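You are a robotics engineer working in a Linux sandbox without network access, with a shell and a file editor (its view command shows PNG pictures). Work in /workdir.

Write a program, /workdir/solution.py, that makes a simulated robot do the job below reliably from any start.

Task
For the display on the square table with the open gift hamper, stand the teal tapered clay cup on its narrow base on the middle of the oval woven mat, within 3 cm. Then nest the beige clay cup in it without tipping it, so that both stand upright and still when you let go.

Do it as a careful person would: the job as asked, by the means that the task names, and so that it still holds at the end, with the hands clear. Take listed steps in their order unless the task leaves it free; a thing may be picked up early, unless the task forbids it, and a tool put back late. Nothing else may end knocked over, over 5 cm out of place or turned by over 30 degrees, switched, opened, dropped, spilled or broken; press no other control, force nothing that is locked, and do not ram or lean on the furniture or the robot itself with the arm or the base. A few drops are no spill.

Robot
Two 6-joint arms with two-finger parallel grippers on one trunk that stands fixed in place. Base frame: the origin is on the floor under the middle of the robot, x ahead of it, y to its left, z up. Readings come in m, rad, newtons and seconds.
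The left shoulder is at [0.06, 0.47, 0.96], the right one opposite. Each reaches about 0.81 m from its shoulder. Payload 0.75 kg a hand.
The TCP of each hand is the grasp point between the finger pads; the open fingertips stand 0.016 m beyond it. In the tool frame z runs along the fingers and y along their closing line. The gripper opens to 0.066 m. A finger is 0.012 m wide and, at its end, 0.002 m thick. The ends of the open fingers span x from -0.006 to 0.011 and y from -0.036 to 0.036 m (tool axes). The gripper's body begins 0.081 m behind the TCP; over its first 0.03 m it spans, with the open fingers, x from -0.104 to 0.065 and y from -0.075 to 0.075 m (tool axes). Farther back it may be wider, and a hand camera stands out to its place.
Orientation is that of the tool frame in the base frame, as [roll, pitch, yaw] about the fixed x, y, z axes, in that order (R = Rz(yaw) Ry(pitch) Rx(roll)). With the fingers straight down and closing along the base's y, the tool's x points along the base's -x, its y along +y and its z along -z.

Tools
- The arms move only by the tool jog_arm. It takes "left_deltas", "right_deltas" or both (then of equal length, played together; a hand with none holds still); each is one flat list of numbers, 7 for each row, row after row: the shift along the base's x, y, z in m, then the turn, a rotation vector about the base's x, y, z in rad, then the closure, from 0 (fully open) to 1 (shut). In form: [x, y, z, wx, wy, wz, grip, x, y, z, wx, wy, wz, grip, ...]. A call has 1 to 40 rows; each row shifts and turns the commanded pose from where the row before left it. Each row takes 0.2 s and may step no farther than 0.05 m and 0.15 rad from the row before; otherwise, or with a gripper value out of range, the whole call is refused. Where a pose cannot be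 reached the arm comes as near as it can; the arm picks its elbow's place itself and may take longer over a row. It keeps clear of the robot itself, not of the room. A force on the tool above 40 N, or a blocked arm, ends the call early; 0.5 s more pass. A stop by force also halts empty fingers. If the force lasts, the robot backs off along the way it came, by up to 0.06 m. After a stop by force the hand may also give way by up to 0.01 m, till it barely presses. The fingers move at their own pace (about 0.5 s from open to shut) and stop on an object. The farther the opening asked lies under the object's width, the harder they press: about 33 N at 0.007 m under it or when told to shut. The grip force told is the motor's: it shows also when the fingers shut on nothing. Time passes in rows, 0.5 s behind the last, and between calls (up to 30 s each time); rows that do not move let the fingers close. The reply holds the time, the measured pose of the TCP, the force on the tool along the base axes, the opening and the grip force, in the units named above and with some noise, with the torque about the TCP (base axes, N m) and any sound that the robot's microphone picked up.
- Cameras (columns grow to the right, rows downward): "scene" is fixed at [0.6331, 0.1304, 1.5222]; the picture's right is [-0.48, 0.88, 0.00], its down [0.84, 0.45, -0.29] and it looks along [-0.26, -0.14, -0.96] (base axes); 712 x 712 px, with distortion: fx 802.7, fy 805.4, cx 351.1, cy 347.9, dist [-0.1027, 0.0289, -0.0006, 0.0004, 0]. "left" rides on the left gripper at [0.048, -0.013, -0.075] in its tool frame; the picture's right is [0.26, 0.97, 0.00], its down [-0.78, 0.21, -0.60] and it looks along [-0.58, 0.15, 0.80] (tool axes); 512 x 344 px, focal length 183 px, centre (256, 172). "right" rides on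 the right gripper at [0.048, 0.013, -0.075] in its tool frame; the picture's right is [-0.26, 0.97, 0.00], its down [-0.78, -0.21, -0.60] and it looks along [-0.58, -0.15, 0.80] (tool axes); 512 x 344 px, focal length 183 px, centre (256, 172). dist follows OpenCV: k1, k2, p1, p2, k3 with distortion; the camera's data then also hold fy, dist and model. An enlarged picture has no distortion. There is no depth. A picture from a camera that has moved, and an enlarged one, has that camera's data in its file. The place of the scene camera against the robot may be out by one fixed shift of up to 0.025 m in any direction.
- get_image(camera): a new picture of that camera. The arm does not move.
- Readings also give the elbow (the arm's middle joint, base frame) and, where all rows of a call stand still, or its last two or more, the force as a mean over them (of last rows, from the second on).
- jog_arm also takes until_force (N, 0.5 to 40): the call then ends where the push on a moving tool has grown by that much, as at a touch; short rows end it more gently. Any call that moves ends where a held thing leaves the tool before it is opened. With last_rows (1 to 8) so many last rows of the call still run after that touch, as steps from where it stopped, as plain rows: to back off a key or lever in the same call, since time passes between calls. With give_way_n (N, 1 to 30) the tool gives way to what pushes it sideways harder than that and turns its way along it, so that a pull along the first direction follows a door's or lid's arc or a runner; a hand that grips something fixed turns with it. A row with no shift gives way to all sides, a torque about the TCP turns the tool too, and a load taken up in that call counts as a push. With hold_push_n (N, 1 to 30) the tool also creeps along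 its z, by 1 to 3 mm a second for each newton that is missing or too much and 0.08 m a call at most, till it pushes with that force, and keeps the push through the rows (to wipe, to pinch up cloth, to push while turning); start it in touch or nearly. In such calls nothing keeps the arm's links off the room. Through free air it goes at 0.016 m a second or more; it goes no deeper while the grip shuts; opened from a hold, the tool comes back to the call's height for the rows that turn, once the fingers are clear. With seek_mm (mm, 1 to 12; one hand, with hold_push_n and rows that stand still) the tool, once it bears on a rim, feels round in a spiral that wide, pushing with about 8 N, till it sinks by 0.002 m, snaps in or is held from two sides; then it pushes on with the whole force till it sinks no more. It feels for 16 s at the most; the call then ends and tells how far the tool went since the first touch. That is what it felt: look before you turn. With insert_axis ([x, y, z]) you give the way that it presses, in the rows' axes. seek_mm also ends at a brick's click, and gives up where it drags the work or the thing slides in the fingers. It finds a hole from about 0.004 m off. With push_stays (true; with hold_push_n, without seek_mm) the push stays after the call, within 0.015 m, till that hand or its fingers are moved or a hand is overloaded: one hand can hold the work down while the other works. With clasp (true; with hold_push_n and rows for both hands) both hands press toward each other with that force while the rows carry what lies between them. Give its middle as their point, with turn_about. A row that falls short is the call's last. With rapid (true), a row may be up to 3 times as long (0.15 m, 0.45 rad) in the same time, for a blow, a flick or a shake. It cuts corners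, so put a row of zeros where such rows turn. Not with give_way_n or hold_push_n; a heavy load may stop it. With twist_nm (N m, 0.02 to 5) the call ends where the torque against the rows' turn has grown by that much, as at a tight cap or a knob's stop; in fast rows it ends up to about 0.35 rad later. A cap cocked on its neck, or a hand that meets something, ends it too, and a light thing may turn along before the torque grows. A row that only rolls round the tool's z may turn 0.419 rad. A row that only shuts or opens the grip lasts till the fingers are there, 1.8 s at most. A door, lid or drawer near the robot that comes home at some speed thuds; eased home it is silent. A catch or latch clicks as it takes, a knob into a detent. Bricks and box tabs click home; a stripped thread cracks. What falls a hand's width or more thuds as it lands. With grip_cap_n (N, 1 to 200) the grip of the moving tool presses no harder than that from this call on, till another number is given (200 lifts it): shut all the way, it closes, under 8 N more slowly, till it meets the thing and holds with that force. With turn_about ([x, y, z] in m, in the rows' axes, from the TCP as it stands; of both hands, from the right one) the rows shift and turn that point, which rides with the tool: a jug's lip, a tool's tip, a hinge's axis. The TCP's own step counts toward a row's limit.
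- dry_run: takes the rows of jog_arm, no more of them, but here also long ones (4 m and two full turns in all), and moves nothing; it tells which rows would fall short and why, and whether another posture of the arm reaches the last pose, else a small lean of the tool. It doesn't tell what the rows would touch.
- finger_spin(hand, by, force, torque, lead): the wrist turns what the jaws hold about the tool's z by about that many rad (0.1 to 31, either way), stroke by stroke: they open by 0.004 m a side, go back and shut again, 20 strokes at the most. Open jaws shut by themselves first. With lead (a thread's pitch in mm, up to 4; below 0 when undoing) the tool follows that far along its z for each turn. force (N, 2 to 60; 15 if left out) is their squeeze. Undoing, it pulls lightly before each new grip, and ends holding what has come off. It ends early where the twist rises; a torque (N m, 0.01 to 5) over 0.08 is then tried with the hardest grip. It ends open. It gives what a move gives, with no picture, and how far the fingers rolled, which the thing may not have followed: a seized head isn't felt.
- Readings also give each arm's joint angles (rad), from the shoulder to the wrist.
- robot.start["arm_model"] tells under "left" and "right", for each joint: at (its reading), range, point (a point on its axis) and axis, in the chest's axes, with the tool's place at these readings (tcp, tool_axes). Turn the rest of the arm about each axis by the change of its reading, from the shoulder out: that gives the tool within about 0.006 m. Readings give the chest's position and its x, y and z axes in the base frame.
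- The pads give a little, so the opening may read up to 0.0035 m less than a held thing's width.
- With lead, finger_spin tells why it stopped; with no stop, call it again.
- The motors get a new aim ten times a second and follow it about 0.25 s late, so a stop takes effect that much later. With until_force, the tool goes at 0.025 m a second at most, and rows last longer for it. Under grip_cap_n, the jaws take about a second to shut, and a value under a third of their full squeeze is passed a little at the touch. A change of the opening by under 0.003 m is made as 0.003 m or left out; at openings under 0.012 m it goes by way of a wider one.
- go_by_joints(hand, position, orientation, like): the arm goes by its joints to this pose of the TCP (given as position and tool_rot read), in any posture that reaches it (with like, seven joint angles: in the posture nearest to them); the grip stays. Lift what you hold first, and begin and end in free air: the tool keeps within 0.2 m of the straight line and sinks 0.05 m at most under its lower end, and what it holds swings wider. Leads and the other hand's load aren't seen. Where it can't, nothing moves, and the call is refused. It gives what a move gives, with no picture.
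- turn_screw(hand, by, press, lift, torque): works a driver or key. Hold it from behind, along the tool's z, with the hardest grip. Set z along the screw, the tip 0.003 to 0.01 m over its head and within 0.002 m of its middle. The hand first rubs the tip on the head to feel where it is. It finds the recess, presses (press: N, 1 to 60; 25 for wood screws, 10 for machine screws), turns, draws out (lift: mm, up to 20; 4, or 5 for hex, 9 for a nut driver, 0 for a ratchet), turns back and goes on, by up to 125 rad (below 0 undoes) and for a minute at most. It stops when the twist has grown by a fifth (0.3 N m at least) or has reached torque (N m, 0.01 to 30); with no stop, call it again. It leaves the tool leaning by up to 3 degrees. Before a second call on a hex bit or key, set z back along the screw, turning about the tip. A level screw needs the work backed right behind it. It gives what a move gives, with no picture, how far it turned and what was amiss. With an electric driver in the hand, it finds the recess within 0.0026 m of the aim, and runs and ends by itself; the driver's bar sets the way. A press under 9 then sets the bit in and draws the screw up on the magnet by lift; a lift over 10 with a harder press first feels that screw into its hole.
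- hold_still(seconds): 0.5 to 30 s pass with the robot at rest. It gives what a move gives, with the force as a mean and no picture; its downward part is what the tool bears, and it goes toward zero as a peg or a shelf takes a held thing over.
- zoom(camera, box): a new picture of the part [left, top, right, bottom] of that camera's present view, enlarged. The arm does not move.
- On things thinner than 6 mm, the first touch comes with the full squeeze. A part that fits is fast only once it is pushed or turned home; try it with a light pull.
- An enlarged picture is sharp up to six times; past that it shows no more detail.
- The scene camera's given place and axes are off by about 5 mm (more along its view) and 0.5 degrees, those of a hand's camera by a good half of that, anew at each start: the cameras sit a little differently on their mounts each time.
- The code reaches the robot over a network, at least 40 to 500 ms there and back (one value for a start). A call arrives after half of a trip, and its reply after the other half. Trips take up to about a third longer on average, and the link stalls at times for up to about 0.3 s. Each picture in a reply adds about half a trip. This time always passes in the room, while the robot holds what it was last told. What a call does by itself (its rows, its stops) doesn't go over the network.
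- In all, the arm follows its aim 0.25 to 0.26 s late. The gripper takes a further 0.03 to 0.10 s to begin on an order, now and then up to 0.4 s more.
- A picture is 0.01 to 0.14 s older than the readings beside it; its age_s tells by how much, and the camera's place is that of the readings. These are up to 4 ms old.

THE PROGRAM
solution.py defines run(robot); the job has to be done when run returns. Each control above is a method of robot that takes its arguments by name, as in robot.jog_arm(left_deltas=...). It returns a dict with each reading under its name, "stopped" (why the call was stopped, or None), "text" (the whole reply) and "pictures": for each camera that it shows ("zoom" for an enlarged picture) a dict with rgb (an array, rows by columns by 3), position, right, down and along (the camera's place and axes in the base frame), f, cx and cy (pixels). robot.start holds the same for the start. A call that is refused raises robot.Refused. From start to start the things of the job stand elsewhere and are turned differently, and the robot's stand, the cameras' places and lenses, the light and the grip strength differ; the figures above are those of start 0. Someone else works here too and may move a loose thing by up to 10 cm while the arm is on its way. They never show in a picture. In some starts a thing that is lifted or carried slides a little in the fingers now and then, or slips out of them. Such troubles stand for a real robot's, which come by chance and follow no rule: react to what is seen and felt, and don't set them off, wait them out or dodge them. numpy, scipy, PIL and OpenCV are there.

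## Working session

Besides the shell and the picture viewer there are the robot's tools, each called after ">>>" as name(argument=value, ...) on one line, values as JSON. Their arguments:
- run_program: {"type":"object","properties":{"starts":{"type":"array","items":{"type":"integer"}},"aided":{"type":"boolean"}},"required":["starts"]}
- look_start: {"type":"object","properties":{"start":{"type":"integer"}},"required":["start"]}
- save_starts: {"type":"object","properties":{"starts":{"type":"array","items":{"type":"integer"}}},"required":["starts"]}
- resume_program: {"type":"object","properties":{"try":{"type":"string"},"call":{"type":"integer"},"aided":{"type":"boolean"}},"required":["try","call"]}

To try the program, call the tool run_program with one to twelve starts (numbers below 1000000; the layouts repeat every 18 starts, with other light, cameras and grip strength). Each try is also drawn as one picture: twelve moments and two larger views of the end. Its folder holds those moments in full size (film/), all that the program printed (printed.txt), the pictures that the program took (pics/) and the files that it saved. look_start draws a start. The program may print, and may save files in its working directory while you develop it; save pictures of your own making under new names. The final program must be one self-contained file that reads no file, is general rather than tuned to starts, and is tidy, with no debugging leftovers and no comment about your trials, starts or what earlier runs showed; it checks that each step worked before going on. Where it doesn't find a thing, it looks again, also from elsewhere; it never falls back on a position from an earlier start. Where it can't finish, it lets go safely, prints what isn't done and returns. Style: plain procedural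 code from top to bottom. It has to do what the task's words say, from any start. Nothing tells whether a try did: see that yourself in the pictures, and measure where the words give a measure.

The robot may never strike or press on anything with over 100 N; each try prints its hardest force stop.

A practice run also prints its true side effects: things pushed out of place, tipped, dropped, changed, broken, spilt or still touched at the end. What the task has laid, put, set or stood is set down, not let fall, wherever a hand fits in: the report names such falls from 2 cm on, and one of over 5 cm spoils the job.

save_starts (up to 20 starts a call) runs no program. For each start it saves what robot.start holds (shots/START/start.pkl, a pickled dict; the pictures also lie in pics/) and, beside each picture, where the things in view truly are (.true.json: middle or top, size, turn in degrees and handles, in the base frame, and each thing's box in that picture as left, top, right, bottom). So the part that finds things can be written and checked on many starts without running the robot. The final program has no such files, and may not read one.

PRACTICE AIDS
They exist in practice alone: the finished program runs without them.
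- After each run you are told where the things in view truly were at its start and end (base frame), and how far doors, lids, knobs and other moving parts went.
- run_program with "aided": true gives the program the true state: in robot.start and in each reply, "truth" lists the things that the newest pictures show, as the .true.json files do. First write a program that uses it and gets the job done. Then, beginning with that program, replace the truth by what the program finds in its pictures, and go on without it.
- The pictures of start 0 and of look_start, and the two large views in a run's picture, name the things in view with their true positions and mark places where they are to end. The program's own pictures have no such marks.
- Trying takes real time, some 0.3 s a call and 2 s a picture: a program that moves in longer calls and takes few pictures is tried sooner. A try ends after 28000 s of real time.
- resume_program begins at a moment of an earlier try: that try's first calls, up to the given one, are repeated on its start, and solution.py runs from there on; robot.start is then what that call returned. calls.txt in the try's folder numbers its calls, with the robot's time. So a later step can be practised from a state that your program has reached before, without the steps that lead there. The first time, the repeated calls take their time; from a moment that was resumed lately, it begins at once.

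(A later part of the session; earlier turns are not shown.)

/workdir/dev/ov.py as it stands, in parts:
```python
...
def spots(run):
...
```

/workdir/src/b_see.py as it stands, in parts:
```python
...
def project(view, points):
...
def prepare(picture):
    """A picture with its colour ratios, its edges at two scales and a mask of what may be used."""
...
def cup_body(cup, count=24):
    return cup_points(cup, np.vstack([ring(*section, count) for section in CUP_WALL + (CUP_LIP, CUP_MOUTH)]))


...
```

```bash
cd /workdir && cat src/e_job.py
```

```text
# ---------------------------------------------------------------- looking

def snapshot(job, camera):
    return prepare(dict(job["robot"].get_image(camera=camera)["pictures"][camera], camera=camera))


def enlarged(job, view, around):
    """The enlargement round a place of what a camera has just shown."""
    size = np.array(view["free"].shape[::-1])
    half = min(0.075 * view["f"] / np.linalg.norm(around - view["position"]), size.min() / 2)
    middle = project(view, around).clip(half, size - half)
    box = np.r_[middle - half, middle + half].round().astype(int).tolist()
    picture = job["robot"].zoom(camera=view["camera"], box=box)["pictures"]["zoom"]
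    scale = 240 / picture["rgb"].shape[1]
    return prepare({"rgb": cv2.resize(picture["rgb"], None, fx=scale, fy=scale, interpolation=cv2.INTER_AREA),
                    **{key: picture[key] * scale for key in ("f", "cx", "cy")},
                    **{key: view[key] for key in ("position", "right", "down", "along")}})


def place_camera(job, hand, view):
    position, axes = hand_pose(job, hand)
    place, view["right"], view["down"], view["along"] = job["arms"][hand]["mount"] @ axes.T
    view["position"] = position + place


def look(job, hand, turn_doubt, place_doubt=None, hold=None):
    """A picture of a hand's camera. It puts the hand's skew right and, given a doubt, its shift."""
    arm, things = job["arms"][hand], job["things"]
    view = snapshot(job, hand)
    place_camera(job, hand, view)
    hide_fingers(view, *hand_pose(job, hand), job["reading"][hand + "_grip_width"])
    around = dict(view, free=view["free"].copy())
    if hold:
        hide(around, cup_body(in_room(hold, *hand_pose(job, hand))))
    plain = dict(around, free=around["free"].copy())
    for cup in job["cups"].values():
        hide(plain, cup_body(cup))
    if "mat" in things:
        hide(plain, placed(things["mat"], ring(1, 0, 24) * [*MAT_HALF, 0]))
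    turn, support = find_turn_error(plain, job["turns"].values(), max(turn_doubt, 0.02))
    if support > 30:
        arm["skew"] = turned(turn / (1 + 0.02 / support / turn_doubt ** 2)) @ arm["skew"]
    if place_doubt and things:
        place_camera(job, hand, around)
        doubt = np.array([place_doubt, place_doubt, 0.0005 if hold else 0.004])
        shift, match = find_place_error(around, things, job["cups"].values(), doubt)
        if match > 30:
            arm["shift"] = (arm["shift"] + shift).clip([-0.06, -0.06, -0.012], [0.06, 0.06, 0.012])
            arm["doubt"] = 0.013
    place_camera(job, hand, view)
    return view


def standing_height(job, place):
    """The height of the rim of a cup that stands at a place, on the mat or beside it."""
    on_mat = (np.r_[place[:2] - job["things"]["mat"][:2], 0] @ turned(job["things"]["mat"][2] * UP))[:2]
    return TABLE_TOP + CUP_HEIGHT + MAT_THICK * (np.linalg.norm(on_mat / (np.array(MAT_HALF) + 0.01)) < 1)


def rim_at(view, cup, height):
    """Where a cup's rim would be at another height, to look the same to a camera."""
    return on_plane(view, project(view, cup["rim"]), height)[0]


def find_cup(job, view, colour):
    """The upright cup of a colour, anywhere on the table in a picture."""
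    places = table_places(view, TABLE_TOP + CUP_HEIGHT + 0.015, 0.003, job["things"]["hamper"])
    for place, _ in round_places(view, likeness(view, colour), RIM_RADIUS - 0.001, places, 2):
        cup = spot_cup(enlarged(job, view, place), colour, upright(place), 0.01, 0.03, 0.025)
        if cup:
            return upright(rim_at(view, cup, standing_height(job, cup["rim"])))
    return None


def add_to_map(job, view):
    """Search a picture for what the map lacks; all things are sought anew in the scene camera's."""
    things, cups = job["things"], job["cups"]
    for name, find in (("hamper", find_hamper), ("mat", find_mat), ("carton", find_carton), ("holder", find_holder)):
        if view["camera"] == "scene" or name not in things:
            pose = find(view, things.get("hamper"))
            things.update({} if pose is None else {name: pose})
        if name == "hamper" and name in things:
            hide_hamper(view, things[name])
            job["turns"][name] = things[name][2]
    if "hamper" not in things or "mat" not in things:
        return
    if view["camera"] == "scene":
        job["turns"]["room"] = find_room_turn(view, things["mat"])
    for colour in {"teal", "beige"} - set(cups):
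        cup = find_cup(job, view, colour)
        cups.update({colour: cup} if cup else {})
    if "beige" in cups and job["teal at"] is not None:
        rise = (SEAT_RISE + LEDGE_RISE) / 2
        inner = rim_at(view, cups["beige"], job["teal at"][2] + rise)
        if level_distance(inner, cups["teal"]["rim"] if "teal" in cups else job["teal at"]) < 0.04:
            cups.update(beige=upright(inner, SEAT_RISE), teal=upright(inner - rise * UP))
    if "teal" in cups:
        job["teal at"] = cups["teal"]["rim"]


def unmapped(job):
    return [name for name in ("hamper", "mat", "carton", "holder", "teal", "beige") if name not in {**job["things"], **job["cups"]}]


def survey(job):
    """Map the table from the scene camera, and from the hands' cameras where that misses something."""
    for hand in HANDS:
        park(job, hand)
    job.update(working=None, cups={})
    job["things"].pop("mat", None)
    add_to_map(job, snapshot(job, "scene"))
    for hand in HANDS:
        for lookout in LOOKOUTS:
            if unmapped(job) and travel(job, hand, *high_pose(job["arms"][hand], *lookout)):
                add_to_map(job, look(job, hand, 0.06, job["arms"][hand]["doubt"]))
        park(job, hand)


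def side_pose(job, hand, place):
    """The pose near a hand's parking place from which its camera best shows a place from the side, and its cost."""
    arm = job["arms"][hand]
    inward = -np.sign(arm["shoulder"][1]) * np.linspace(0.7, PARK[0], 4)
    turns = np.linspace(-1.8, 1.8, 13)
    stances = lattice(inward, [PARK[1]], [1.06, 1.12], turns, np.linspace(0.4, 1.6, 7), turns)
    positions, axes = pose_of(arm, stances)
    cameras = arm["mount"] @ np.swapaxes(axes, 1, 2)
    sight = place - positions - cameras[:, 0]
    right, down, along = np.einsum("nij,nj->in", cameras[:, 1:], unit(sight))
    sharpness = level_distance(sight, 0) / (sight ** 2).sum(1)
    gap = hand_room(obstacles(job, [place + 1]), arm, positions, axes, FULL_OPENING)
    cost = (strain(gap - 0.02, ease(arm, positions, axes)) + 20 * (right ** 2 + (down + 0.33) ** 2) + FORBIDDEN * (along < 0.8)
            + 0.2 * (stances[:, 3] ** 2 + stances[:, 5] ** 2) - sharpness + FORBIDDEN * (level_distance(sight, 0) < -sight[:, 2]))
    k = np.argmin(cost)
    return cost[k], hand, positions[k], axes[k]


def measure_nest(job):
    """How far the beige rim stands over the teal one, by one hand's camera or, in doubt, by both. None where unseen."""
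    cup, rises = job["cups"]["beige"], []
    for cost, hand, position, axes in sorted(side_pose(job, hand, cup["rim"]) for hand in HANDS):
        if cost < FORBIDDEN / 2 and travel(job, hand, position, axes):
            view = enlarged(job, look(job, hand, 0.06, job["arms"][hand]["doubt"]), cup["rim"] - 0.03 * UP)
            inner = spot_cup(view, "beige", cup, 0.03, 0.05, 0.012)
            rise = inner and nest_rise(view, inner)
            rises += [rise] if rise else []
        park(job, hand)
        if rises and abs(np.mean(rises) - (SEAT_RISE + LEDGE_RISE) / 2) > 0.02:
            break
    return np.mean(rises) if rises else None


# ---------------------------------------------------------------- handling a cup
# A hold is a cup in the tool's axes.

def in_hand(cup, position, axes):
    return dict(cup, rim=(cup["rim"] - position) @ axes, axis=cup["axis"] @ axes)


def in_room(hold, position, axes):
    return dict(hold, rim=position + axes @ hold["rim"], axis=axes @ hold["axis"])


def bearing(hold, rim, axes):
    """The pose nearest to some axes at which the held cup is upright with its rim at a place."""
    axes = turned(righting(axes @ hold["axis"])) @ axes
    return rim - axes @ hold["rim"], axes


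def holding(job, hand):
    return job["arms"][hand]["closure"] == 1 and job["reading"][hand + "_grip_width"] > 0.0012


def approach(job, colour, *goal):
    """Plan, go over the cup and find out where the hand truly is; then plan again with that."""
    plan = plan_move(job, colour, *goal)
    for _ in range(3):
        if plan is None:
            break
        hand, grip = plan["hand"], plan["grip"]
        position, axes = pinch(job["cups"][colour]["rim"], *grip)
        job["arms"][hand]["closure"] = 1 - OPENING / FULL_OPENING
        if not (park(job, HANDS[hand == "left"]) and travel(job, hand, overhead(job["arms"][hand], position, axes), axes)):
            return None
        look(job, hand, 0.06, job["arms"][hand]["doubt"])
        job["working"] = hand
        plan, planned = plan_move(job, colour, *goal), plan
        if plan and plan["hand"] == hand and plan["grip"] == grip:
            return plan
    return plan and planned


def come_down(job, hand, colour, grip):
    """Bring the open fingers down round a cup's wall, in stages. The cup, or None where it isn't or doesn't stay as mapped."""
    cup = job["cups"][colour]
    for height, place_doubt, leeway in ((HOVER, 0.01, 0.018), (0.055, None, 0.009), (0.03, None, 0.007), (0.004, None, 0.007)):
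        position, axes = pinch(cup["rim"], *grip)
        if not settle(job, hand, position + height * UP, axes, 0.002 + 0.06 * height, 0.012 + 0.2 * height):
            return None
        view = look(job, hand, 0.025 if place_doubt else 0.012, place_doubt)
        seen = spot_cup(view, colour, cup, leeway, 0.012, 0.018 if place_doubt else 0.006)
        if seen is None or level_distance(seen["rim"], cup["rim"]) > leeway:
            return None
        cup = dict(seen, axis=UP)
    return cup


def grasp(job, hand, cup, grip):
    """Pinch the wall that the fingers stand round. The hold, or None where they hold nothing."""
    if settle(job, hand, *pinch(cup["rim"], *grip)):
        set_fingers(job, hand, 0.0)
    return in_hand(upright(cup["rim"]), *hand_pose(job, hand)) if holding(job, hand) else None


def check_hold(job, hand, colour, hold, turn_doubt=0.012, place_doubt=None):
    """How the cup now sits in the fingers, or None where it is out of them; and the picture round it."""
    if not holding(job, hand):
        return None, None
    view = look(job, hand, turn_doubt, place_doubt, hold)
    pose = hand_pose(job, hand)
    guess = in_room(hold, *pose)
    cup = spot_cup(view, colour, guess, 0.008, 0.08, 0.009) or spot_cup(view, colour, guess, 0.02, 0.3, 0.018) or guess
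    hide(view, cup_body(cup))
    return in_hand(cup, *pose), view


def carry(job, hand, colour, hold, way, turns):
    """Lift the cup and take it along a way, in stretches that make up for the arm's sag and any slide."""
    far = level_distance(way[0], way[-1]) > 0.06
    for first, last in ((0, 1), (1, 5), (5, 9)):
        poses = [bearing(hold, rim, axes) for rim, axes in zip(way[first:last], turns[first:last])]
        arrived = jog(job, hand, poses, 0.02) and settle(job, hand, *poses[-1], 0.005)
        hold, _ = check_hold(job, hand, colour, hold, 0.025, 0.008 if last == 9 and far else None)
        if hold is None or not arrived:
            return hold, False
    return hold, True


def set_down(job, hand, hold, rim, axes):
    """Lower the held cup over a place of its rim till it bears on something. False where that is well above it."""
    position, axes = bearing(hold, rim, axes)
    friction = FRICTION
    for height in (0.018, 0.009):
        settle(job, hand, position + height * UP, axes, 0.003)
        friction = max(friction, job["reading"][hand + "_contact_force"][2])
    push = min(TOUCH + friction - job["reading"][hand + "_contact_force"][2], 25)
    job["reading"] = job["robot"].jog_arm(**{hand + "_deltas": [0, 0, -0.0012, 0, 0, 0, 1] * 36}, until_force=push)
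    return hand_pose(job, hand)[0][2] < position[2] + 0.014


def lower_in(job, hand, hold, rim, axes):
    """Lower the held beige cup into the teal one till its rim is at a place. The hold, and whether it got there."""
    for height in (0.025, 0.012, 0.0):
        settle(job, hand, *bearing(hold, rim + height * UP, axes), 0.003, push=TOUCH + FRICTION)
        hold = check_hold(job, hand, "beige", hold, 0.005)[0] if height > 0.02 else hold
        if hold is None:
            return None, False
    return hold, np.linalg.norm(in_room(hold, *hand_pose(job, hand))["rim"] - rim) < 0.012


def let_go(job, hand):
    """Open the fingers round the wall and rise straight out of the cup."""
    position, axes = hand_pose(job, hand)
    if job["arms"][hand]["closure"] == 1:
        set_fingers(job, hand, LOOSE)
    settle(job, hand, position + 0.05 * UP, axes, 0.012, 0.015)
    set_fingers(job, hand, OPENING)


def find_under(job, hand, hold, axes):
    """The hold, and the teal cup as seen past the held one from the nearby places that show most of its rim."""
    teal, arm = job["cups"]["teal"], job["arms"][hand]
    hold, view = check_hold(job, hand, "beige", hold)
    if hold is None:
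        return None, None
    here = in_room(hold, *hand_pose(job, hand))["rim"]
    rims = teal["rim"] + lattice(*[np.linspace(-0.05, 0.05, 11)] * 2, [OVER_RIM])
    shown = sample(view["free"], project(view, (teal["rim"] + here - rims)[:, None] + ring(RIM_RADIUS, 0, 36))).mean(1)
    positions, axes = bearing(hold, rims, axes)
    columns, all_axes = obstacles(job, [teal["rim"]]), np.broadcast_to(axes, (len(rims), 3, 3))
    gap = np.minimum(hand_room(columns, arm, positions, all_axes, 0.0), cup_room(columns, rims))
    cost = 0.1 * strain(gap, ease(arm, positions, all_axes)) + 6 * level_distance(rims, teal["rim"]) - 2 * shown.clip(max=0.6)
    for _ in range(2):
        k = np.argmin(cost)
        settle(job, hand, positions[k], axes, 0.005)
        hold, view = check_hold(job, hand, "beige", hold)
        seen = hold and spot_cup(view, "teal", teal, 0.02, 0.012, 0.018)
        if seen or hold is None:
            break
        cost += level_distance(rims, rims[k]) < 0.025
    return hold, seen


def put_back(job, hand, colour, hold, plan, rim):
    """Take a held cup back along its way and stand it where its rim was."""
    here = in_room(hold, *hand_pose(job, hand))["rim"]
    steps = np.linspace(np.argmin(level_distance(plan["way"], here)), 0, 9).round().astype(int)
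    way = np.vstack([[*here[:2], plan["way"][steps[0], 2]], plan["way"][steps[1:]]])
    hold, _ = carry(job, hand, colour, hold, way, plan["axes"][steps])
    if hold:
        set_down(job, hand, hold, rim, plan["axes"][0])


def move_cup(job, colour, end):
    """Take a cup and leave it with its rim at the end, on the table or in the teal cup; failing that, put it back."""
    start = job["cups"][colour]["rim"]
    nesting = colour == "beige" and level_distance(end, job["cups"]["teal"]["rim"]) < 0.01
    entering = nesting and level_distance(end, start) > 0.01
    plan = approach(job, colour, end, OVER_RIM - RELEASE_RISE if entering else LIFT)
    if plan is None:
        return
    hand, axes = plan["hand"], plan["axes"][-1]
    cup = come_down(job, hand, colour, plan["grip"])
    hold, arrived = cup and grasp(job, hand, cup, plan["grip"]), False
    if hold:
        del job["cups"][colour]
        plan["way"], end = (rims + (cup["rim"] - start) * np.maximum(1 - level_distance(rims, start)[..., None] / 0.08, UP)
                            for rims in (plan["way"], end))
        hold, arrived = carry(job, hand, colour, hold, plan["way"], plan["axes"])
    if arrived and entering:
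        hold, teal = find_under(job, hand, hold, axes)
        arrived = teal and settle(job, hand, *bearing(hold, teal["rim"] + OVER_RIM * UP, axes), 0.003)
        end = teal and teal["rim"] + RELEASE_RISE * UP
    if arrived and nesting:
        hold, arrived = lower_in(job, hand, hold, end, axes)
    elif arrived:
        arrived = set_down(job, hand, hold, end, axes)
    if hold and not arrived:
        put_back(job, hand, colour, hold, plan, cup["rim"])
    let_go(job, hand)


# ---------------------------------------------------------------- the job

def work(job):
    """Look at the table and do the next thing that it lacks, till it is right. Tells what isn't done."""
    lacking, aside, misses = None, None, 0
    for _ in range(14):
        survey(job)
        if unmapped(job):
            lacking, misses = "not found: " + ", ".join(unmapped(job)), misses + 1
            if misses > 2:
                break
            continue
        teal, beige = job["cups"]["teal"]["rim"], job["cups"]["beige"]["rim"]
        middle = np.r_[job["things"]["mat"][:2], TABLE_TOP + MAT_THICK + CUP_HEIGHT]
        nested = level_distance(teal, beige) < 0.01
        aside = beige if aside is None else aside
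        if level_distance(teal, middle) > (0.023 if nested else 0.014):
            lacking = "the teal cup is not on the middle of the mat"
            if nested or level_distance(beige, middle) < 0.09:
                move_cup(job, "beige", aside)
            else:
                move_cup(job, "teal", middle)
        elif not nested:
            lacking = "the beige cup is not nested in the teal one"
            move_cup(job, "beige", teal + RELEASE_RISE * UP)
        else:
            rise = measure_nest(job)
            if rise is None:
                return "the cups are nested, but it could not be seen how deep"
            if rise < (SEAT_RISE + LEDGE_RISE) / 2:
                return None
            lacking = "the beige cup is in the teal one, but not fully seated"
            job["cups"]["beige"] = upright(teal + rise * UP, SEAT_RISE)
            move_cup(job, "beige", teal + RELEASE_RISE * UP)
    return lacking


def run(robot):
    job = {"robot": robot, "reading": robot.start, "things": {}, "cups": {}, "turns": {}, "teal at": None,
           "working": None, "arms": {hand: describe_arm(robot.start, hand) for hand in HANDS}}
    lacking = work(job)
    print("Not done: " + lacking if lacking else "Done: the cups stand nested on the middle of the mat.")
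```

```bash
cd /workdir && cat dev/build.sh dev/shim.py dev/ed.py dev/ov.py dev/common.py; ls runs | tail -40
```

```text
#!/bin/bash
cd /workdir; cat src/[a-y]_*.py > dev/sol.py
if [ "$1" = final ]; then cp dev/sol.py solution.py; elif [ -n "$1" ]; then cat dev/sol.py $1 > solution.py; fi


# ======== development wrapper
import pickle as _pk, time as _time, traceback as _tb
np.set_printoptions(suppress=True, linewidth=200, precision=4)
_LOG, _TXT, _BRIEF = [], [], []
_ST = {"truth": [], "n": 0, "clock": 0}
def _say(*a): _TXT.append(" ".join(map(str, a)).replace("np.float64", ""))
def _note(s): _BRIEF.append(s); _say("  **", s)
def _cups():
    return [t for t in _ST["truth"] if t["name"] == "clay cup"]
class _Spy:
    def __init__(self, robot):
        self.r, self.start, self.Refused = robot, robot.start, robot.Refused
        self.last = robot.start
    def __getattr__(self, name):
        def call(**k):
            r = getattr(self.r, name)(**k)
            _ST["n"] += 1
            _LOG.append((_ST["n"], name, k, r))
            if name == "jog_arm":
                for h in HANDS:
                    if h + "_deltas" in k:
                        rows = np.reshape(k[h + "_deltas"], (-1, 7))
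                        want = np.array(self.last[h + "_position"]) + rows[:, :3].sum(0)
                        R = Rotation.from_euler("xyz", self.last[h + "_tool_rot"])
                        for w in rows[:, 3:6]: R = Rotation.from_rotvec(w) * R
                        e = (Rotation.from_euler("xyz", r[h + "_tool_rot"]) * R.inv()).as_rotvec()
                        snd = [l for l in r["text"].split("\n") if "sound" in l or "heard" in l or "thud" in l]
                        _say("#%d %.1fs %s %d rows d=%s -> %s err %s deg %s F %s w %.4f/%.0fN %s" % (_ST["n"], r["clock"], h[0], len(rows), (1000 * rows[:, :3].sum(0)).round(0), r[h + "_position"],
                              (1000 * (r[h + "_position"] - want)).round(0), np.degrees(e).round(0), r[h + "_contact_force"], r[h + "_grip_width"], r[h + "_grasp_force"], r["stopped"] or ""), *snd)
                        if snd or (r["stopped"] and "until_force" not in k): _note("#%d!%s" % (_ST["n"], (str(r["stopped"]) + " ".join(snd))[:50]))
                        _ST["clock"] = r["clock"]
            if "clock" in r and "left_position" in r: self.last = r
            if r.get("truth") is not None and r.get("pictures"):
                _ST["truth"] = r["truth"]
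                _say("#%d %s %s" % (_ST["n"], name, k.get("camera")), *["%s t%s y%.0f" % (t["centre"], t["tilt"], t["yaw"]) for t in _cups()])
            elif r.get("pictures"): _say("#%d %s %s" % (_ST["n"], name, k.get("camera")))
            return r
        return call
_spot = spot_cup
def spot_cup(view, colour, guess, *a, **k):
    c = _spot(view, colour, guess, *a, **k)
    _LOG.append((_ST["n"], "spot", dict(colour=colour, guess=guess, a=a, k=k, free=np.packbits(view["free"] > 0.5), position=view["position"]), c))
    if c is None: _note("#%d no-%s" % (_ST["n"], colour))
    else: _say("    spot", colour, "rim", c["rim"], "moved", (1000 * (c["rim"] - guess["rim"])).round(1), "tilt", np.degrees(-righting(c["axis"]))[:2].round(1),
                "val %.2f seen %.2f sharp %.2f tint %.2f" % (c["value"], c["seen"], c["sharp"], c["tint"]))
    return c
_plan = plan_move
def plan_move(job, colour, *a, **k):
    p = _plan(job, colour, *a, **k)
    _say("    plan", colour, p and ("cost %.2f" % p["cost"], p["hand"], p["grip"][0], np.degrees(p["grip"][1:]).round(), "turn %.0f" % np.degrees(turn_between(p["axes"][0], p["axes"][-1])[2]), p["way"][[0, 4, -1]].round(3).tolist()))
    if p is None: _note("NOPLAN")
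    return p
_come = come_down
def come_down(job, hand, colour, grip):
    c = _come(job, hand, colour, grip); _note("%s:%s%.0f%s" % (colour, hand[0], np.degrees(grip[1]), "" if c else " lost")); return c
_survey = survey
def survey(job, *a, **k):
    o = _survey(job, *a, **k)
    _note("S")
    _say("    survey", {n: v.round(3).tolist() for n, v in job["things"].items()}, {n: c["rim"].round(3).tolist() for n, c in job["cups"].items()}, job["turns"])
    return o
_fte, _fpe, _look = find_turn_error, find_place_error, look
def find_turn_error(view, *a):
    r = _fte(view, *a); _ST["note"] = "turn %s (%.0f)" % (np.degrees(r[0]).round(1), r[1]); return r
def find_place_error(view, *a):
    r = _fpe(view, *a); _ST["note"] += " place %s (%.0f)" % ((1000 * r[0]).round(), r[1]); return r
def look(job, hand, *a, **k):
    v = _look(job, hand, *a, **k); arm = job["arms"][hand]
    _say("    look", _ST["note"], "=> skew", np.degrees(Rotation.from_matrix(arm["skew"]).as_rotvec()).round(1), "shift", (1000 * arm["shift"]).round())
    _LOG.append((_ST["n"], "look", dict(hand=hand, a=a, k=k), dict(cam={q: v[q] for q in ("position", "right", "down", "along")}, pose=hand_pose(job, hand), width=job["reading"][hand + "_grip_width"], things=dict(job["things"]), cups=dict(job["cups"]), turns=dict(job["turns"]))))
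    return v
_set_down, _lower_in, _rise, _enl = set_down, lower_in, nest_rise, enlarged
def set_down(job, hand, hold, rim, axes):
    r = _set_down(job, hand, hold, rim, axes)
    high = 1000 * (in_room(hold, *hand_pose(job, hand))["rim"] - rim)[2]
    job["robot"].get_image(camera=hand)
    _say("    SETDOWN aim", rim, "high %.1f" % high); _note("d%+.0f" % high)
    return r
def lower_in(job, hand, hold, rim, axes):
    r = _lower_in(job, hand, hold, rim, axes)
    high = 1000 * (in_room(r[0] or hold, *hand_pose(job, hand))["rim"] - rim)[2]
    job["robot"].get_image(camera=hand); c = _cups()
    _say("    LOWERED aim", rim, "high %.1f" % high); _note("in%+.0f" % high + ("(%.0f)" % (1000 * abs(c[0]["centre"][2] - c[1]["centre"][2])) if len(c) == 2 else ""))
    return r
def nest_rise(view, inner):
    r = _rise(view, inner); c = _cups()
    _LOG.append((_ST["n"], "rise", dict(view={q: view[q] for q in ("rgb", "f", "cx", "cy", "position", "right", "down", "along")}, inner=inner, truth=c), r))
    _note("rise %s" % (r and "%.1f" % (1000 * r)) + ("(%.0f)" % (1000 * abs(c[0]["centre"][2] - c[1]["centre"][2])) if len(c) == 2 else ""))
    return r
_run = run
def run(robot):
    t0 = _time.process_time()
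    try: _run(_Spy(robot))
    except Exception: print("CRASH", _tb.format_exc())
    print(" ".join(_BRIEF), "| %.0fs %d calls cpu %.0f" % (_ST["clock"], _ST["n"], _time.process_time() - t0))
    open("log.txt", "w").write("\n".join(_TXT) + "\n")
    _pk.dump([(0, "start", {}, robot.start)] + _LOG, open("log.pkl", "wb"))
def edit(p,*pairs):
    p='/workdir/'+p; s=open(p).read()
    for a,b in pairs:
        if isinstance(a,tuple):
            i=s.index(a[0]); j=s.index(a[1],i) if a[1] else len(s); s=s[:i]+b+s[j:]
        else:
            assert s.count(a)==1,(p,a,s.count(a)); s=s.replace(a,b)
    open(p,'w').write(s)
from common import *
import sol as S
def spots(run):
    L=pickle.load(open(f'/workdir/runs/{run}/log.pkl','rb')); pic=None; out=[]
    for n,name,k,r in L:
        if name=='jog_arm': rd=r
        if name=='get_image': pic=(k['camera'],r)
        if name=='zoom': pic=None
        if name=='look': lk=r
        if name=='spot' and pic and pic[0]!='scene':
            p=dict(pic[1]['pictures'][pic[0]],**lk['cam']); free=np.unpackbits(k['free'])[:344*512].reshape(344,512).astype(np.float32)
            out.append(dict(run=run,n=n,p=p,free=free,cup=r,colour=k['colour'],guess=k['guess'],a=k['a'],truth=pic[1].get('truth'),look=lk,hand=pic[0]))
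    return out
def draw(x,cups,scale=1.3):
    v=S.prepare(x['p']); im=cv2.resize(x['p']['rgb'][...,::-1],None,fx=scale,fy=scale,interpolation=cv2.INTER_CUBIC)
    fr=cv2.resize(x['free'],None,fx=scale,fy=scale); cv2.drawContours(im,cv2.findContours((fr>.5).astype(np.uint8),cv2.RETR_LIST,cv2.CHAIN_APPROX_NONE)[0],-1,(255,0,0),1)
    for c,col in zip(cups,((0,0,255),(0,255,0),(255,0,255))):
        if c:
            a,b,w=S.cup_lines(v,c)
            for q in (S.project(v,c['rim']+a)+.5)*scale-.5: cv2.circle(im,tuple(q.round().astype(int)),1,col,-1)
    cv2.putText(im,'%s %d %s'%(x['run'],x['n'],x['colour']),(2,im.shape[0]-6),0,.5,(255,255,255)); return im
def sheet(ims,n=2,name='z'):
    ims=ims+[ims[0]*0]*(-len(ims)%n); cv2.imwrite(f'/workdir/view/{name}.png',np.vstack([np.hstack(ims[i:i+n]) for i in range(0,len(ims),n)]))
if __name__=='__main__':
    X=[x for x in spots(sys.argv[1]) if str(x['n']) in sys.argv[2:]]
    sheet([draw(x,[x['cup']]) for x in X])
import json,pickle,cv2,numpy as np,sys
sys.path.insert(0,'/workdir/dev')
from mont import mont
def load(i):
    d=pickle.load(open(f'/workdir/shots/{i}/start.pkl','rb'))
    th=[]
    for c in('scene','left','right'):
        for t in json.load(open(f'/workdir/shots/{i}/pics/000_{c}.true.json'))['things']:
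            if not any(t['name']==o['name'] and t['centre']==o['centre'] for o in th): th.append(t)
    return d,th
def proj(p,P):
    P=np.atleast_2d(P)-p['position']
    x=P@p['right']/(P@p['along']); y=P@p['down']/(P@p['along'])
    if 'dist' in p:
        k1,k2,p1,p2,k3=p['dist']; r=x*x+y*y; g=1+k1*r+k2*r*r+k3*r**3
        x,y=x*g+2*p1*x*y+p2*(r+2*x*x), y*g+p1*(r+2*y*y)+2*p2*x*y
    return np.c_[p['cx']+p['f']*x,p['cy']+p.get('fy',p['f'])*y]
def circ(c,r,n=60):
    a=np.linspace(0,2*np.pi,n,endpoint=False)
    return np.c_[c[0]+r*np.cos(a),c[1]+r*np.sin(a),np.full(n,c[2])]
from scipy.spatial.transform import Rotation as Rot
from scipy.optimize import least_squares
def thing_pts(t):
    c=np.array(t['centre']); s=np.array(t['size'])/2; n=t['name']
    if t['tilt']>3: return None
    a=np.linspace(0,2*np.pi,48,endpoint=False); e=np.c_[np.cos(a),np.sin(a)]
    def ring(k,z): return np.c_[e*s[:2]*k,np.full(48,z)]
    if n=='clay cup': L=np.vstack([ring(1,s[2]),ring(.88,-0.0),ring(.6,-s[2])])
    elif n in('incense box','hamper box','hamper insert','display table'): L=np.array([[x,y,z] for x in(-1,1) for y in(-1,1) for z in(-1,1)])*s
    elif 'jar' in n: L=np.vstack([ring(.95,s[2]),ring(1,0),ring(1,-s[2])])
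    elif n=='oval woven mat': L=np.vstack([ring(1,s[2]),ring(1,-s[2])])
    elif n=='incense holder': L=np.vstack([ring(1,-s[2]),ring(1,-s[2]+0.01)])
    else: return None
    return c+Rot.from_euler('z',t['yaw'],degrees=True).apply(L)
def moved(p,x):
    R=Rot.from_rotvec(x[3:]); q=dict(p); q['position']=np.array(p['position'])+x[:3]
    for k in('right','down','along'): q[k]=R.apply(np.array(p[k]))
    return q
def true_cam(p,things,verbose=False):
    T=[(thing_pts(t),np.array(t['box'],float),t['name']) for t in things if 'box' in t]
    T=[(P,b,n) for P,b,n in T if P is not None and ((P-p['position'])@p['along']).min()>0.03 and np.abs(b).max()<900]
    def res(x):
        q=moved(p,x); o=[]
        for P,b,n in T:
            u=proj(q,P); o.append(np.r_[u.min(0),u.max(0)]-b)
        return np.r_[np.concatenate(o),x[:3]/0.03,x[3:]/0.3]
    s=least_squares(res,np.zeros(6),x_scale=0.01); s=least_squares(res,s.x,loss='cauchy',f_scale=1,x_scale=0.01)
    r=res(s.x)[:-6]
    if verbose:
        for (P,b,n),e in zip(T,r.reshape(-1,4)): print('    ',n,b,e.round(1))
    return s.x,np.median(np.abs(r)),len(T)
import os
STARTS=sorted(int(x) for x in os.listdir('/workdir/shots'))
def scene_true(i):
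    f=f'/workdir/shots/{i}/cam.pkl'; d,th=load(i)
    if not os.path.exists(f):
        x,e,n=true_cam(d['pictures']['scene'],json.load(open(f'/workdir/shots/{i}/pics/000_scene.true.json'))['things']); pickle.dump(x,open(f,'wb'))
    return d,th,moved(d['pictures']['scene'],pickle.load(open(f,'rb')))
def named(th):
    m=[t for t in th if t['name']=='oval woven mat'][0]; a=np.radians(m['yaw']+180); u=np.array([np.cos(a),np.sin(a),0]); v=np.array([u[1],-u[0],0]); c=np.array(m['centre'])*[1,1,0]
    cups=sorted([t for t in th if t['name']=='clay cup'],key=lambda t:-(np.array(t['centre'])-c)@u)
    W=lambda a,b,z:c+a*u+b*v+[0,0,z]
    return dict(teal=cups[0],beige=cups[1],mat=m,W=W,yaw=m['yaw'])
002_start0
005_start0
006_start0
007_start6
008_start6
009_start6
010_start6
011_start1
011_start3
012_start2
012_start4
012_start5
012_start7
013_start10
013_start11
013_start2
013_start7
013_start8
013_start9
```

```bash
cd /workdir && ls runs/013_start2 | head; grep -n "\*\*\|spot\|plan" runs/013_start2/log.txt | cut -c1-170 | head -120
```

```text
calls.txt
film
film.png
log.pkl
log.txt
pics
printed.txt
solution.py
5:    spot beige rim [ 0.445  -0.1477  0.715 ] moved [ 0.5  0.1 -1. ] tilt [ 1.3 -0.4] val 0.92 seen 1.00 sharp 1.41 tint 0.87
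7:    spot teal rim [0.5584 0.2129 0.7177] moved [-0.1  0.6  1.7] tilt [-0.3 -0.4] val 0.89 seen 1.00 sharp 1.25 tint 0.77
8:  ** S
10:    plan teal ('cost 0.67', 'left', (1.0), array([  14., -108.]), 'turn -18', [[0.555, 0.217, 0.729], [0.467, 0.145, 0.735], [0.412, 0.045, 0.735]])
14:    plan teal ('cost 0.87', 'left', (1.0), array([  14., -102.]), 'turn -24', [[0.555, 0.217, 0.729], [0.467, 0.145, 0.735], [0.412, 0.045, 0.735]])
18:    plan teal ('cost 0.84', 'left', (1.0), array([  14., -102.]), 'turn -24', [[0.555, 0.217, 0.729], [0.467, 0.145, 0.735], [0.412, 0.045, 0.735]])
23:    spot teal rim [0.5622 0.2109 0.6932] moved [ 6.7 -6.1 -7.8] tilt [-0.8 -0.2] val 0.72 seen 1.00 sharp 1.03 tint 0.56
28:    spot teal rim [0.5548 0.2175 0.7038] moved [-7.4  6.6 10.6] tilt [1.2 0.2] val 0.73 seen 0.88 sharp 1.06 tint 0.44
29:  ** teal:l14 lost
36:    spot beige rim [ 0.4453 -0.1475  0.7158] moved [ 0.7  0.3 -0.2] tilt [ 1.2 -0.4] val 0.95 seen 1.00 sharp 1.40 tint 0.88
38:    spot teal rim [0.5584 0.2129 0.7178] moved [-0.1  0.6  1.8] tilt [-0.3 -0.4] val 0.88 seen 1.00 sharp 1.24 tint 0.77
39:  ** S
41:    plan teal ('cost 0.77', 'left', (-1.0), array([14., 12.]), 'turn 0', [[0.555, 0.217, 0.729], [0.467, 0.145, 0.735], [0.412, 0.045, 0.735]])
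45:    plan teal ('cost 0.79', 'left', (-1.0), array([14., 12.]), 'turn 0', [[0.555, 0.217, 0.729], [0.467, 0.145, 0.735], [0.412, 0.045, 0.735]])
50:    spot teal rim [0.5482 0.2179 0.7112] moved [-7.3  0.9 10.2] tilt [0.  0.6] val 0.86 seen 0.99 sharp 1.11 tint 0.47
54:    spot teal rim [0.549  0.2188 0.7103] moved [ 0.8  0.9 -0.9] tilt [0.1 0. ] val 0.86 seen 0.86 sharp 1.19 tint 0.47
59:    spot teal rim [0.5479 0.2186 0.7092] moved [-1.1 -0.2 -1.1] tilt [ 0.2 -0.4] val 0.76 seen 0.78 sharp 1.16 tint 0.41
64:    spot teal rim [0.5484 0.2183 0.709 ] moved [ 0.5 -0.3 -0.1] tilt [ 0.2 -0. ] val 0.82 seen 0.71 sharp 1.08 tint 0.39
65:  ** teal:l14
73:    spot teal rim [0.542  0.2207 0.7357] moved [-3.5  1.4  1.8] tilt [-4.   0.6] val 0.70 seen 0.48 sharp 1.02 tint 0.38
81:    spot teal rim [0.4669 0.1456 0.7468] moved [ 0.2  0.  -0.2] tilt [-0.2 -0.6] val 0.49 seen 0.48 sharp 1.04 tint 0.46
85:    spot teal rim [0.413  0.0476 0.7418] moved [-0.2  0.1  0.5] tilt [ 0.1 -1.1] val 0.53 seen 0.48 sharp 1.14 tint 0.57
91:  ** d+1
99:    spot beige rim [ 0.4452 -0.1475  0.7159] moved [ 0.7  0.3 -0.1] tilt [ 1.2 -0.5] val 0.95 seen 1.00 sharp 1.40 tint 0.88
101:    spot teal rim [0.4234 0.0406 0.722 ] moved [ 2.8 -0.7  6. ] tilt [ 0.4 -0.7] val 0.84 seen 1.00 sharp 1.17 tint 0.78
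102:  ** S
104:    plan beige ('cost 3.28', 'right', (-1.0), array([-14., 150.]), 'turn 36', [[0.441, -0.151, 0.729], [0.429, -0.055, 0.808], [0.418, 0.041, 0.808]])
108:    plan beige ('cost 5.00', 'right', (-1.0), array([-21., 156.]), 'turn 30', [[0.441, -0.151, 0.729], [0.429, -0.055, 0.808], [0.418, 0.041, 0.808]])
112:    plan beige ('cost 4.53', 'right', (-1.0), array([-21., 156.]), 'turn 30', [[0.441, -0.151, 0.729], [0.429, -0.055, 0.808], [0.418, 0.041, 0.808]])
117:    spot beige rim [ 0.4399 -0.1523  0.7037] moved [-0.7 -1.8  2.7] tilt [ 0.1 -0.1] val 0.82 seen 0.77 sharp 1.43 tint 0.50
122:    spot beige rim [ 0.4399 -0.1528  0.703 ] moved [ 0.  -0.4 -0.7] tilt [0.1 0.1] val 0.81 seen 0.75 sharp 1.46 tint 0.61
126:    spot beige rim [ 0.44   -0.1528  0.7029] moved [ 0.1 -0.1 -0.1] tilt [0.1 0.1] val 0.73 seen 0.73 sharp 1.44 tint 0.61
130:    spot beige rim [ 0.4404 -0.1534  0.7025] moved [ 0.4 -0.6 -0.4] tilt [-0.7 -0.1] val 0.67 seen 0.73 sharp 1.28 tint 0.64
131:  ** beige:r-21
138:    spot beige rim [ 0.4462 -0.1568  0.7329] moved [ 4.8 -3.2  1.7] tilt [ 3.2 -0.4] val 0.50 seen 0.50 sharp 1.42 tint 0.73
142:    spot beige rim [ 0.4319 -0.0573  0.8021] moved [ 1.5  1.4 -3. ] tilt [2.6 1.1] val 0.51 seen 0.52 sharp 1.38 tint 0.26
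148:    spot beige rim [0.4213 0.0469 0.7983] moved [ 4.5  7.2 -8. ] tilt [-0.9  9.1] val 0.45 seen 0.57 sharp 1.24 tint 0.33
151:    spot beige rim [0.424  0.0484 0.7977] moved [ 3.   1.5 -0.6] tilt [-3.1 13.7] val 0.42 seen 0.61 sharp 1.17 tint 0.38
156:    spot beige rim [0.3807 0.0781 0.8061] moved [ 2.4  6.4 -3.4] tilt [-4.4  1.7] val 0.46 seen 0.64 sharp 1.16 tint 0.44
157:    spot teal rim [0.4465 0.0307 0.6565] moved [ 28.3 -10.3 -50.5] tilt [-0.1  0.1] val 0.42 seen 0.77 sharp 0.84 tint 0.57
164:    spot beige rim [0.4496 0.0383 0.7612] moved [-0.9 -1.3  9. ] tilt [4.3 1.3] val 0.45 seen 0.66 sharp 1.10 tint 0.39
167:  ** in+58(58)
172:    spot beige rim [0.4531 0.0378 0.7985] moved [ 2.4  0.1 -5.6] tilt [-0.9  1.8] val 0.44 seen 0.66 sharp 1.22 tint 0.31
179:    spot beige rim [ 0.4315 -0.0545  0.8077] moved [ 1.6  1.2 -1.2] tilt [0.  0.9] val 0.46 seen 0.68 sharp 1.21 tint 0.52
184:    spot beige rim [ 0.4313 -0.1523  0.7251] moved [-1.3  0.9 -3.3] tilt [-2.7 -1.8] val 0.44 seen 0.66 sharp 1.29 tint 0.50
193:  ** d-5
200:    spot beige rim [ 0.4503 -0.1687  0.7276] moved [ 2.8  3.  11.6] tilt [-0.2 -0.5] val 0.87 seen 1.00 sharp 1.27 tint 0.76
202:    spot teal rim [0.4463 0.0351 0.722 ] moved [ 1.8 -0.1  6. ] tilt [ 0.3 -0.7] val 0.83 seen 1.00 sharp 1.13 tint 0.82
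203:  ** S
205:    plan teal ('cost 0.71', 'left', (-1.0), array([21., -6.]), 'turn 12', [[0.442, 0.035, 0.735], [0.428, 0.04, 0.735], [0.414, 0.045, 0.735]])
209:    plan teal ('cost 0.66', 'left', (-1.0), array([21., -6.]), 'turn 12', [[0.442, 0.035, 0.735], [0.428, 0.04, 0.735], [0.414, 0.045, 0.735]])
214:    spot teal rim [0.4472 0.0353 0.7034] moved [ 5.6 -0.1 -3.6] tilt [-0.   0.1] val 0.75 seen 1.00 sharp 1.08 tint 0.61
219:    spot teal rim [0.4407 0.0352 0.7097] moved [-6.5 -0.1  6.3] tilt [1.1 0.3] val 0.59 seen 0.77 sharp 1.22 tint 0.63
224:    spot teal rim [0.4401 0.0365 0.7125] moved [-0.6  1.3  2.8] tilt [0.3 0.9] val 0.76 seen 0.80 sharp 1.19 tint 0.50
230:    spot teal rim [0.4391 0.0369 0.7103] moved [-1.1  0.4 -2.2] tilt [0.4 1.2] val 0.72 seen 0.71 sharp 1.17 tint 0.50
231:  ** teal:l21
238:    spot teal rim [0.4399 0.0378 0.7399] moved [-0.8  1.2  1.7] tilt [-3.4 -0.6] val 0.51 seen 0.48 sharp 1.05 tint 0.51
242:    spot teal rim [0.4255 0.0421 0.7377] moved [ 0.1 -0.1 -0. ] tilt [ 0.4 -0.7] val 0.47 seen 0.48 sharp 1.09 tint 0.49
246:    spot teal rim [0.4114 0.0474 0.7398] moved [-0.1  0.2  0.2] tilt [-0.7 -0.1] val 0.54 seen 0.48 sharp 1.11 tint 0.46
254:  ** d+0
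262:    spot beige rim [ 0.4521 -0.17    0.7311] moved [ 4.6  1.7 15.1] tilt [1.8 0.4] val 0.86 seen 1.00 sharp 1.29 tint 0.71
264:    spot teal rim [0.4222 0.0457 0.723 ] moved [ 1.7 -1.6  7. ] tilt [ 0.4 -0.8] val 0.82 seen 1.00 sharp 1.09 tint 0.77
265:  ** S
267:    plan beige ('cost 4.83', 'right', (-1.0), array([35., 84.]), 'turn -42', [[0.443, -0.177, 0.729], [0.452, -0.063, 0.808], [0.417, 0.046, 0.808]])
271:    plan beige ('cost 5.09', 'right', (-1.0), array([35., 78.]), 'turn -36', [[0.443, -0.177, 0.729], [0.452, -0.063, 0.808], [0.417, 0.046, 0.808]])
275:    plan beige ('cost 5.14', 'right', (-1.0), array([35., 84.]), 'turn -42', [[0.443, -0.177, 0.729], [0.452, -0.063, 0.808], [0.417, 0.046, 0.808]])
279:    plan beige ('cost 5.13', 'right', (-1.0), array([ 28., -12.]), 'turn 54', [[0.443, -0.177, 0.761], [0.43, -0.066, 0.808], [0.417, 0.046, 0.808]])
284:    spot beige rim [ 0.4417 -0.1786  0.7041] moved [-1.  -1.4  3.1] tilt [-0.2  0.4] val 0.87 seen 1.00 sharp 1.47 tint 0.43
288:    spot beige rim [ 0.4423 -0.1782  0.7044] moved [0.6 0.5 0.3] tilt [-0.3  0.5] val 0.98 seen 1.00 sharp 1.48 tint 0.49
293:    spot beige rim [ 0.442  -0.1785  0.7039] moved [-0.3 -0.3 -0.5] tilt [-0.7  0.5] val 1.04 seen 0.82 sharp 1.24 tint 0.41
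297:    spot beige rim [ 0.4424 -0.1784  0.7036] moved [ 0.4  0.1 -0.3] tilt [-0.6  0. ] val 0.87 seen 0.69 sharp 1.11 tint 0.54
298:  ** beige:r35
305:    spot beige rim [ 0.4406 -0.1801  0.732 ] moved [-2.1 -3.  -0.2] tilt [ 1.1 -0.8] val 0.79 seen 0.42 sharp 1.40 tint 0.38
310:    spot beige rim [ 0.4515 -0.0627  0.8046] moved [ 0.3  0.1 -0.4] tilt [ 0.9 -0.4] val 0.71 seen 0.41 sharp 1.44 tint 0.42
316:    spot beige rim [0.4171 0.0464 0.8087] moved [ 0.4 -0.  -0.5] tilt [1.7 0.4] val 0.69 seen 0.43 sharp 1.16 tint 0.62
319:    spot beige rim [0.4171 0.0465 0.8085] moved [-0.1  0.   0. ] tilt [2.1 0.3] val 0.70 seen 0.43 sharp 1.16 tint 0.56
324:    spot beige rim [0.3947 0.0346 0.802 ] moved [-0.4  0.   0.3] tilt [-0.2 -0.1] val 0.67 seen 0.42 sharp 1.25 tint 0.67
325:    spot teal rim [0.4297 0.0391 0.6865] moved [ 13.1  -7.1 -20.5] tilt [-0.  -0.1] val 0.24 seen 0.38 sharp 0.87 tint 0.44
331:    spot beige rim [0.4315 0.0383 0.7575] moved [ 0.3  0.  -0.4] tilt [ 1.5 -1.9] val 0.60 seen 0.43 sharp 1.26 tint 0.66
339:  ** in+12(41)
344:    spot beige rim [0.43   0.0418 0.8044] moved [ 0.4 -0.4 -0.5] tilt [ 2.3 -0.9] val 0.75 seen 0.45 sharp 1.26 tint 0.67
351:    spot beige rim [ 0.4529 -0.0609  0.8095] moved [ 0.6  0.  -1.4] tilt [3.5 1.2] val 0.78 seen 0.45 sharp 1.31 tint 0.64
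355:    spot beige rim [ 0.4381 -0.1801  0.7242] moved [-0.  0. -0.] tilt [-0.1  1.2] val 0.85 seen 0.45 sharp 1.41 tint 0.50
363:  ** d-4
370:    spot beige rim [ 0.4547 -0.1689  0.7153] moved [-1.9 -0.1 -0.7] tilt [ 1.3 -0.4] val 0.98 seen 1.00 sharp 1.44 tint 0.87
372:    spot teal rim [0.4264 0.0439 0.723 ] moved [ 2.8 -0.3  7. ] tilt [ 0.5 -0.8] val 0.85 seen 1.00 sharp 1.11 tint 0.77
373:  ** S
375:    plan beige ('cost 5.56', 'right', (1.0), array([ 35., -36.]), 'turn 108', [[0.45, -0.172, 0.729], [0.436, -0.064, 0.808], [0.421, 0.044, 0.808]])
379:    plan beige ('cost 5.60', 'right', (-1.0), array([28., -6.]), 'turn 48', [[0.45, -0.172, 0.761], [0.436, -0.064, 0.808], [0.421, 0.044, 0.808]])
383:    plan beige ('cost 5.01', 'right', (-1.0), array([28., -6.]), 'turn 48', [[0.45, -0.172, 0.761], [0.436, -0.064, 0.808], [0.421, 0.044, 0.808]])
388:    spot beige rim [ 0.4498 -0.1714  0.7049] moved [-0.6  0.8  3.9] tilt [1.  1.4] val 0.80 seen 1.00 sharp 1.47 tint 0.66
393:    spot beige rim [ 0.4513 -0.172   0.7046] moved [ 1.5 -0.6 -0.4] tilt [0.6 1.5] val 0.91 seen 0.94 sharp 1.22 tint 0.61
397:    spot beige rim [ 0.4521 -0.1722  0.7045] moved [ 0.9 -0.2 -0.1] tilt [0.3 0.9] val 0.92 seen 0.82 sharp 1.25 tint 0.66
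401:    spot beige rim [ 0.4518 -0.1719  0.7037] moved [-0.4  0.3 -0.8] tilt [0.3 0.7] val 0.81 seen 0.70 sharp 1.09 tint 0.64
402:  ** beige:r28
411:    spot beige rim [ 0.4515 -0.1738  0.7511] moved [ -0.4  -0.8 -12.8] tilt [ 2.4 -0.6] val 0.73 seen 0.48 sharp 1.25 tint 0.46
417:    spot beige rim [ 0.4366 -0.0626  0.812 ] moved [-0.8 -0.5 -0.7] tilt [ 1.5 -2. ] val 0.77 seen 0.50 sharp 1.13 tint 0.63
421:    spot beige rim [0.422  0.0408 0.8055] moved [ 0.2 -0.1 -0.3] tilt [0.  0.4] val 0.77 seen 0.50 sharp 1.11 tint 0.69
424:    spot beige rim [0.4216 0.0405 0.8057] moved [-0.  -0.   0.1] tilt [-0.1  0.4] val 0.77 seen 0.50 sharp 1.14 tint 0.69
429:    spot beige rim [0.4204 0.0233 0.8048] moved [-0.2  0.1  0.2] tilt [-0.8 -0.1] val 0.80 seen 0.50 sharp 1.22 tint 0.68
430:    spot teal rim [0.4275 0.0485 0.6917] moved [  6.6   4.1 -15.3] tilt [0.3 0.8] val 0.38 seen 0.57 sharp 0.99 tint 0.47
437:    spot beige rim [0.4249 0.0463 0.7591] moved [-1.1 -0.8 -0.9] tilt [ 1.1 -0.4] val 0.74 seen 0.52 sharp 1.17 tint 0.62
448:  ** in+7(38)
453:  ** #273!stopped in row 1 (right hand): the force on the to
457:    spot beige rim [0.425  0.0417 0.753 ] moved [16.4 -2.5 37. ] tilt [ 2.  -1.7] val 0.83 seen 1.00 sharp 1.31 tint 0.82
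459:  ** #277 no-teal
461:  ** #278 no-teal
462:  ** S
468:    spot beige rim [0.418  0.0461 0.7518] moved [-4.8  4.1  4.8] tilt [ 3.  -2.1] val 1.17 seen 1.00 sharp 1.45 tint 0.81
469:  ** rise 34.5(36)
475:    spot beige rim [0.4179 0.0363 0.7516] moved [-4.9 -5.6  4.6] tilt [ 1.6 -1.9] val 1.20 seen 1.00 sharp 1.42 tint 0.54
476:  ** rise 34.0(36)
```

```bash
cd /workdir && cat > dev/t_box.py <<'E'
from ov import *
import glob
def box_of(v,c):
    u=S.project(v,S.cup_body(c,48))+.5
    return np.r_[u.min(0),u.max(0)]
def tbox(x,c):
    v=S.prepare(x['p']); b=box_of(v,c)
    T=[t for t in x['truth'] if t['name']=='clay cup' and 'box' in t]
    return min(((np.array(t['box'])-b,t) for t in T),key=lambda e:abs(e[0]).sum(),default=(None,None))
if __name__=='__main__':
    for run in sys.argv[1:]:
        for x in spots(run):
            c=x['cup']
            e,t=tbox(x,c or x['guess'])
            print(x['n'],x['hand'][0],x['colour'],x['a'],'none' if c is None else 'val %.2f'%c['value'],None if e is None else (e.round(),t['box'],t['tilt']))
E
cd dev && bash build.sh && python t_box.py 013_start8 | cut -c1-200
```

```text
9 l teal (0.018, 0.012, 0.018) val 0.67 None
11 l teal (0.009, 0.012, 0.006) val 0.76 None
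14 l teal (0.007, 0.012, 0.006) val 0.88 None
17 l teal (0.007, 0.012, 0.006) val 0.78 None
21 l teal (0.008, 0.08, 0.009) val 0.54 None
27 l teal (0.008, 0.08, 0.009) val 0.58 None
29 l teal (0.008, 0.08, 0.009) val 0.47 None
49 r beige (0.018, 0.012, 0.018) val 0.77 None
51 r beige (0.009, 0.012, 0.006) val 0.73 None
54 r beige (0.007, 0.012, 0.006) val 0.68 None
57 r beige (0.007, 0.012, 0.006) val 0.65 None
61 r beige (0.008, 0.08, 0.009) val 0.53 None
65 r beige (0.008, 0.08, 0.009) val 0.51 None
68 r beige (0.008, 0.08, 0.009) val 0.52 None
69 r beige (0.008, 0.08, 0.009) val 0.53 None
72 r beige (0.008, 0.08, 0.009) val 0.53 None
72 r teal (0.02, 0.012, 0.018) val 0.43 None
77 r beige (0.008, 0.08, 0.009) val 0.54 None
104 l beige (0.018, 0.012, 0.018) val 0.98 None
106 l beige (0.009, 0.012, 0.006) val 0.91 None
108 l beige (0.007, 0.012, 0.006) val 0.78 None
110 l beige (0.007, 0.012, 0.006) val 0.78 None
116 l beige (0.008, 0.08, 0.009) val 0.71 None
118 l beige (0.008, 0.08, 0.009) val 0.70 None
124 l beige (0.008, 0.08, 0.009) val 0.70 None
126 l beige (0.008, 0.08, 0.009) val 0.70 None
```

```bash
cd /workdir/dev && python - <<'E'
from ov import *
X=spots('013_start8')
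for x in X[:2]:
    print(x['n'],[ (t['name'],list(t.keys())) for t in x['truth']][:3]); print([t for t in x['truth'] if t['name']=='clay cup'])
E
ls ../runs/013_start8/pics | head -20
```

```text
9 [('clay cup', ['name', 'centre', 'size', 'yaw', 'tilt', 'foot_top_z']), ('oval woven mat', ['name', 'centre', 'size', 'yaw', 'tilt', 'foot_top_z']), ('clay cup', ['name', 'centre', 'size', 'yaw', 'tilt', 'foot_top_z'])]
[{'name': 'clay cup', 'centre': [0.597, 0.167, 0.661], 'size': [0.078, 0.074, 0.082], 'yaw': -135.0, 'tilt': 0, 'foot_top_z': [0.62, 0.702]}, {'name': 'clay cup', 'centre': [0.49, -0.189, 0.661], 'size': [0.078, 0.074, 0.082], 'yaw': -66.0, 'tilt': 0, 'foot_top_z': [0.62, 0.702]}]
11 [('clay cup', ['name', 'centre', 'size', 'yaw', 'tilt', 'foot_top_z']), ('oval woven mat', ['name', 'centre', 'size', 'yaw', 'tilt', 'foot_top_z']), ('clay cup', ['name', 'centre', 'size', 'yaw', 'tilt', 'foot_top_z'])]
[{'name': 'clay cup', 'centre': [0.597, 0.167, 0.661], 'size': [0.078, 0.074, 0.082], 'yaw': -135.0, 'tilt': 0, 'foot_top_z': [0.62, 0.702]}, {'name': 'clay cup', 'centre': [0.49, -0.189, 0.661], 'size': [0.078, 0.074, 0.082], 'yaw': -66.0, 'tilt': 0, 'foot_top_z': [0.62, 0.702]}]
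000_left.json
000_left.png
000_right.json
000_right.png
000_scene.json
000_scene.png
004_scene.json
004_scene.png
005_zoom.json
005_zoom.png
006_zoom.json
006_zoom.png
009_left.json
009_left.png
011_left.json
011_left.png
014_left.json
014_left.png
017_left.json
017_left.png
```

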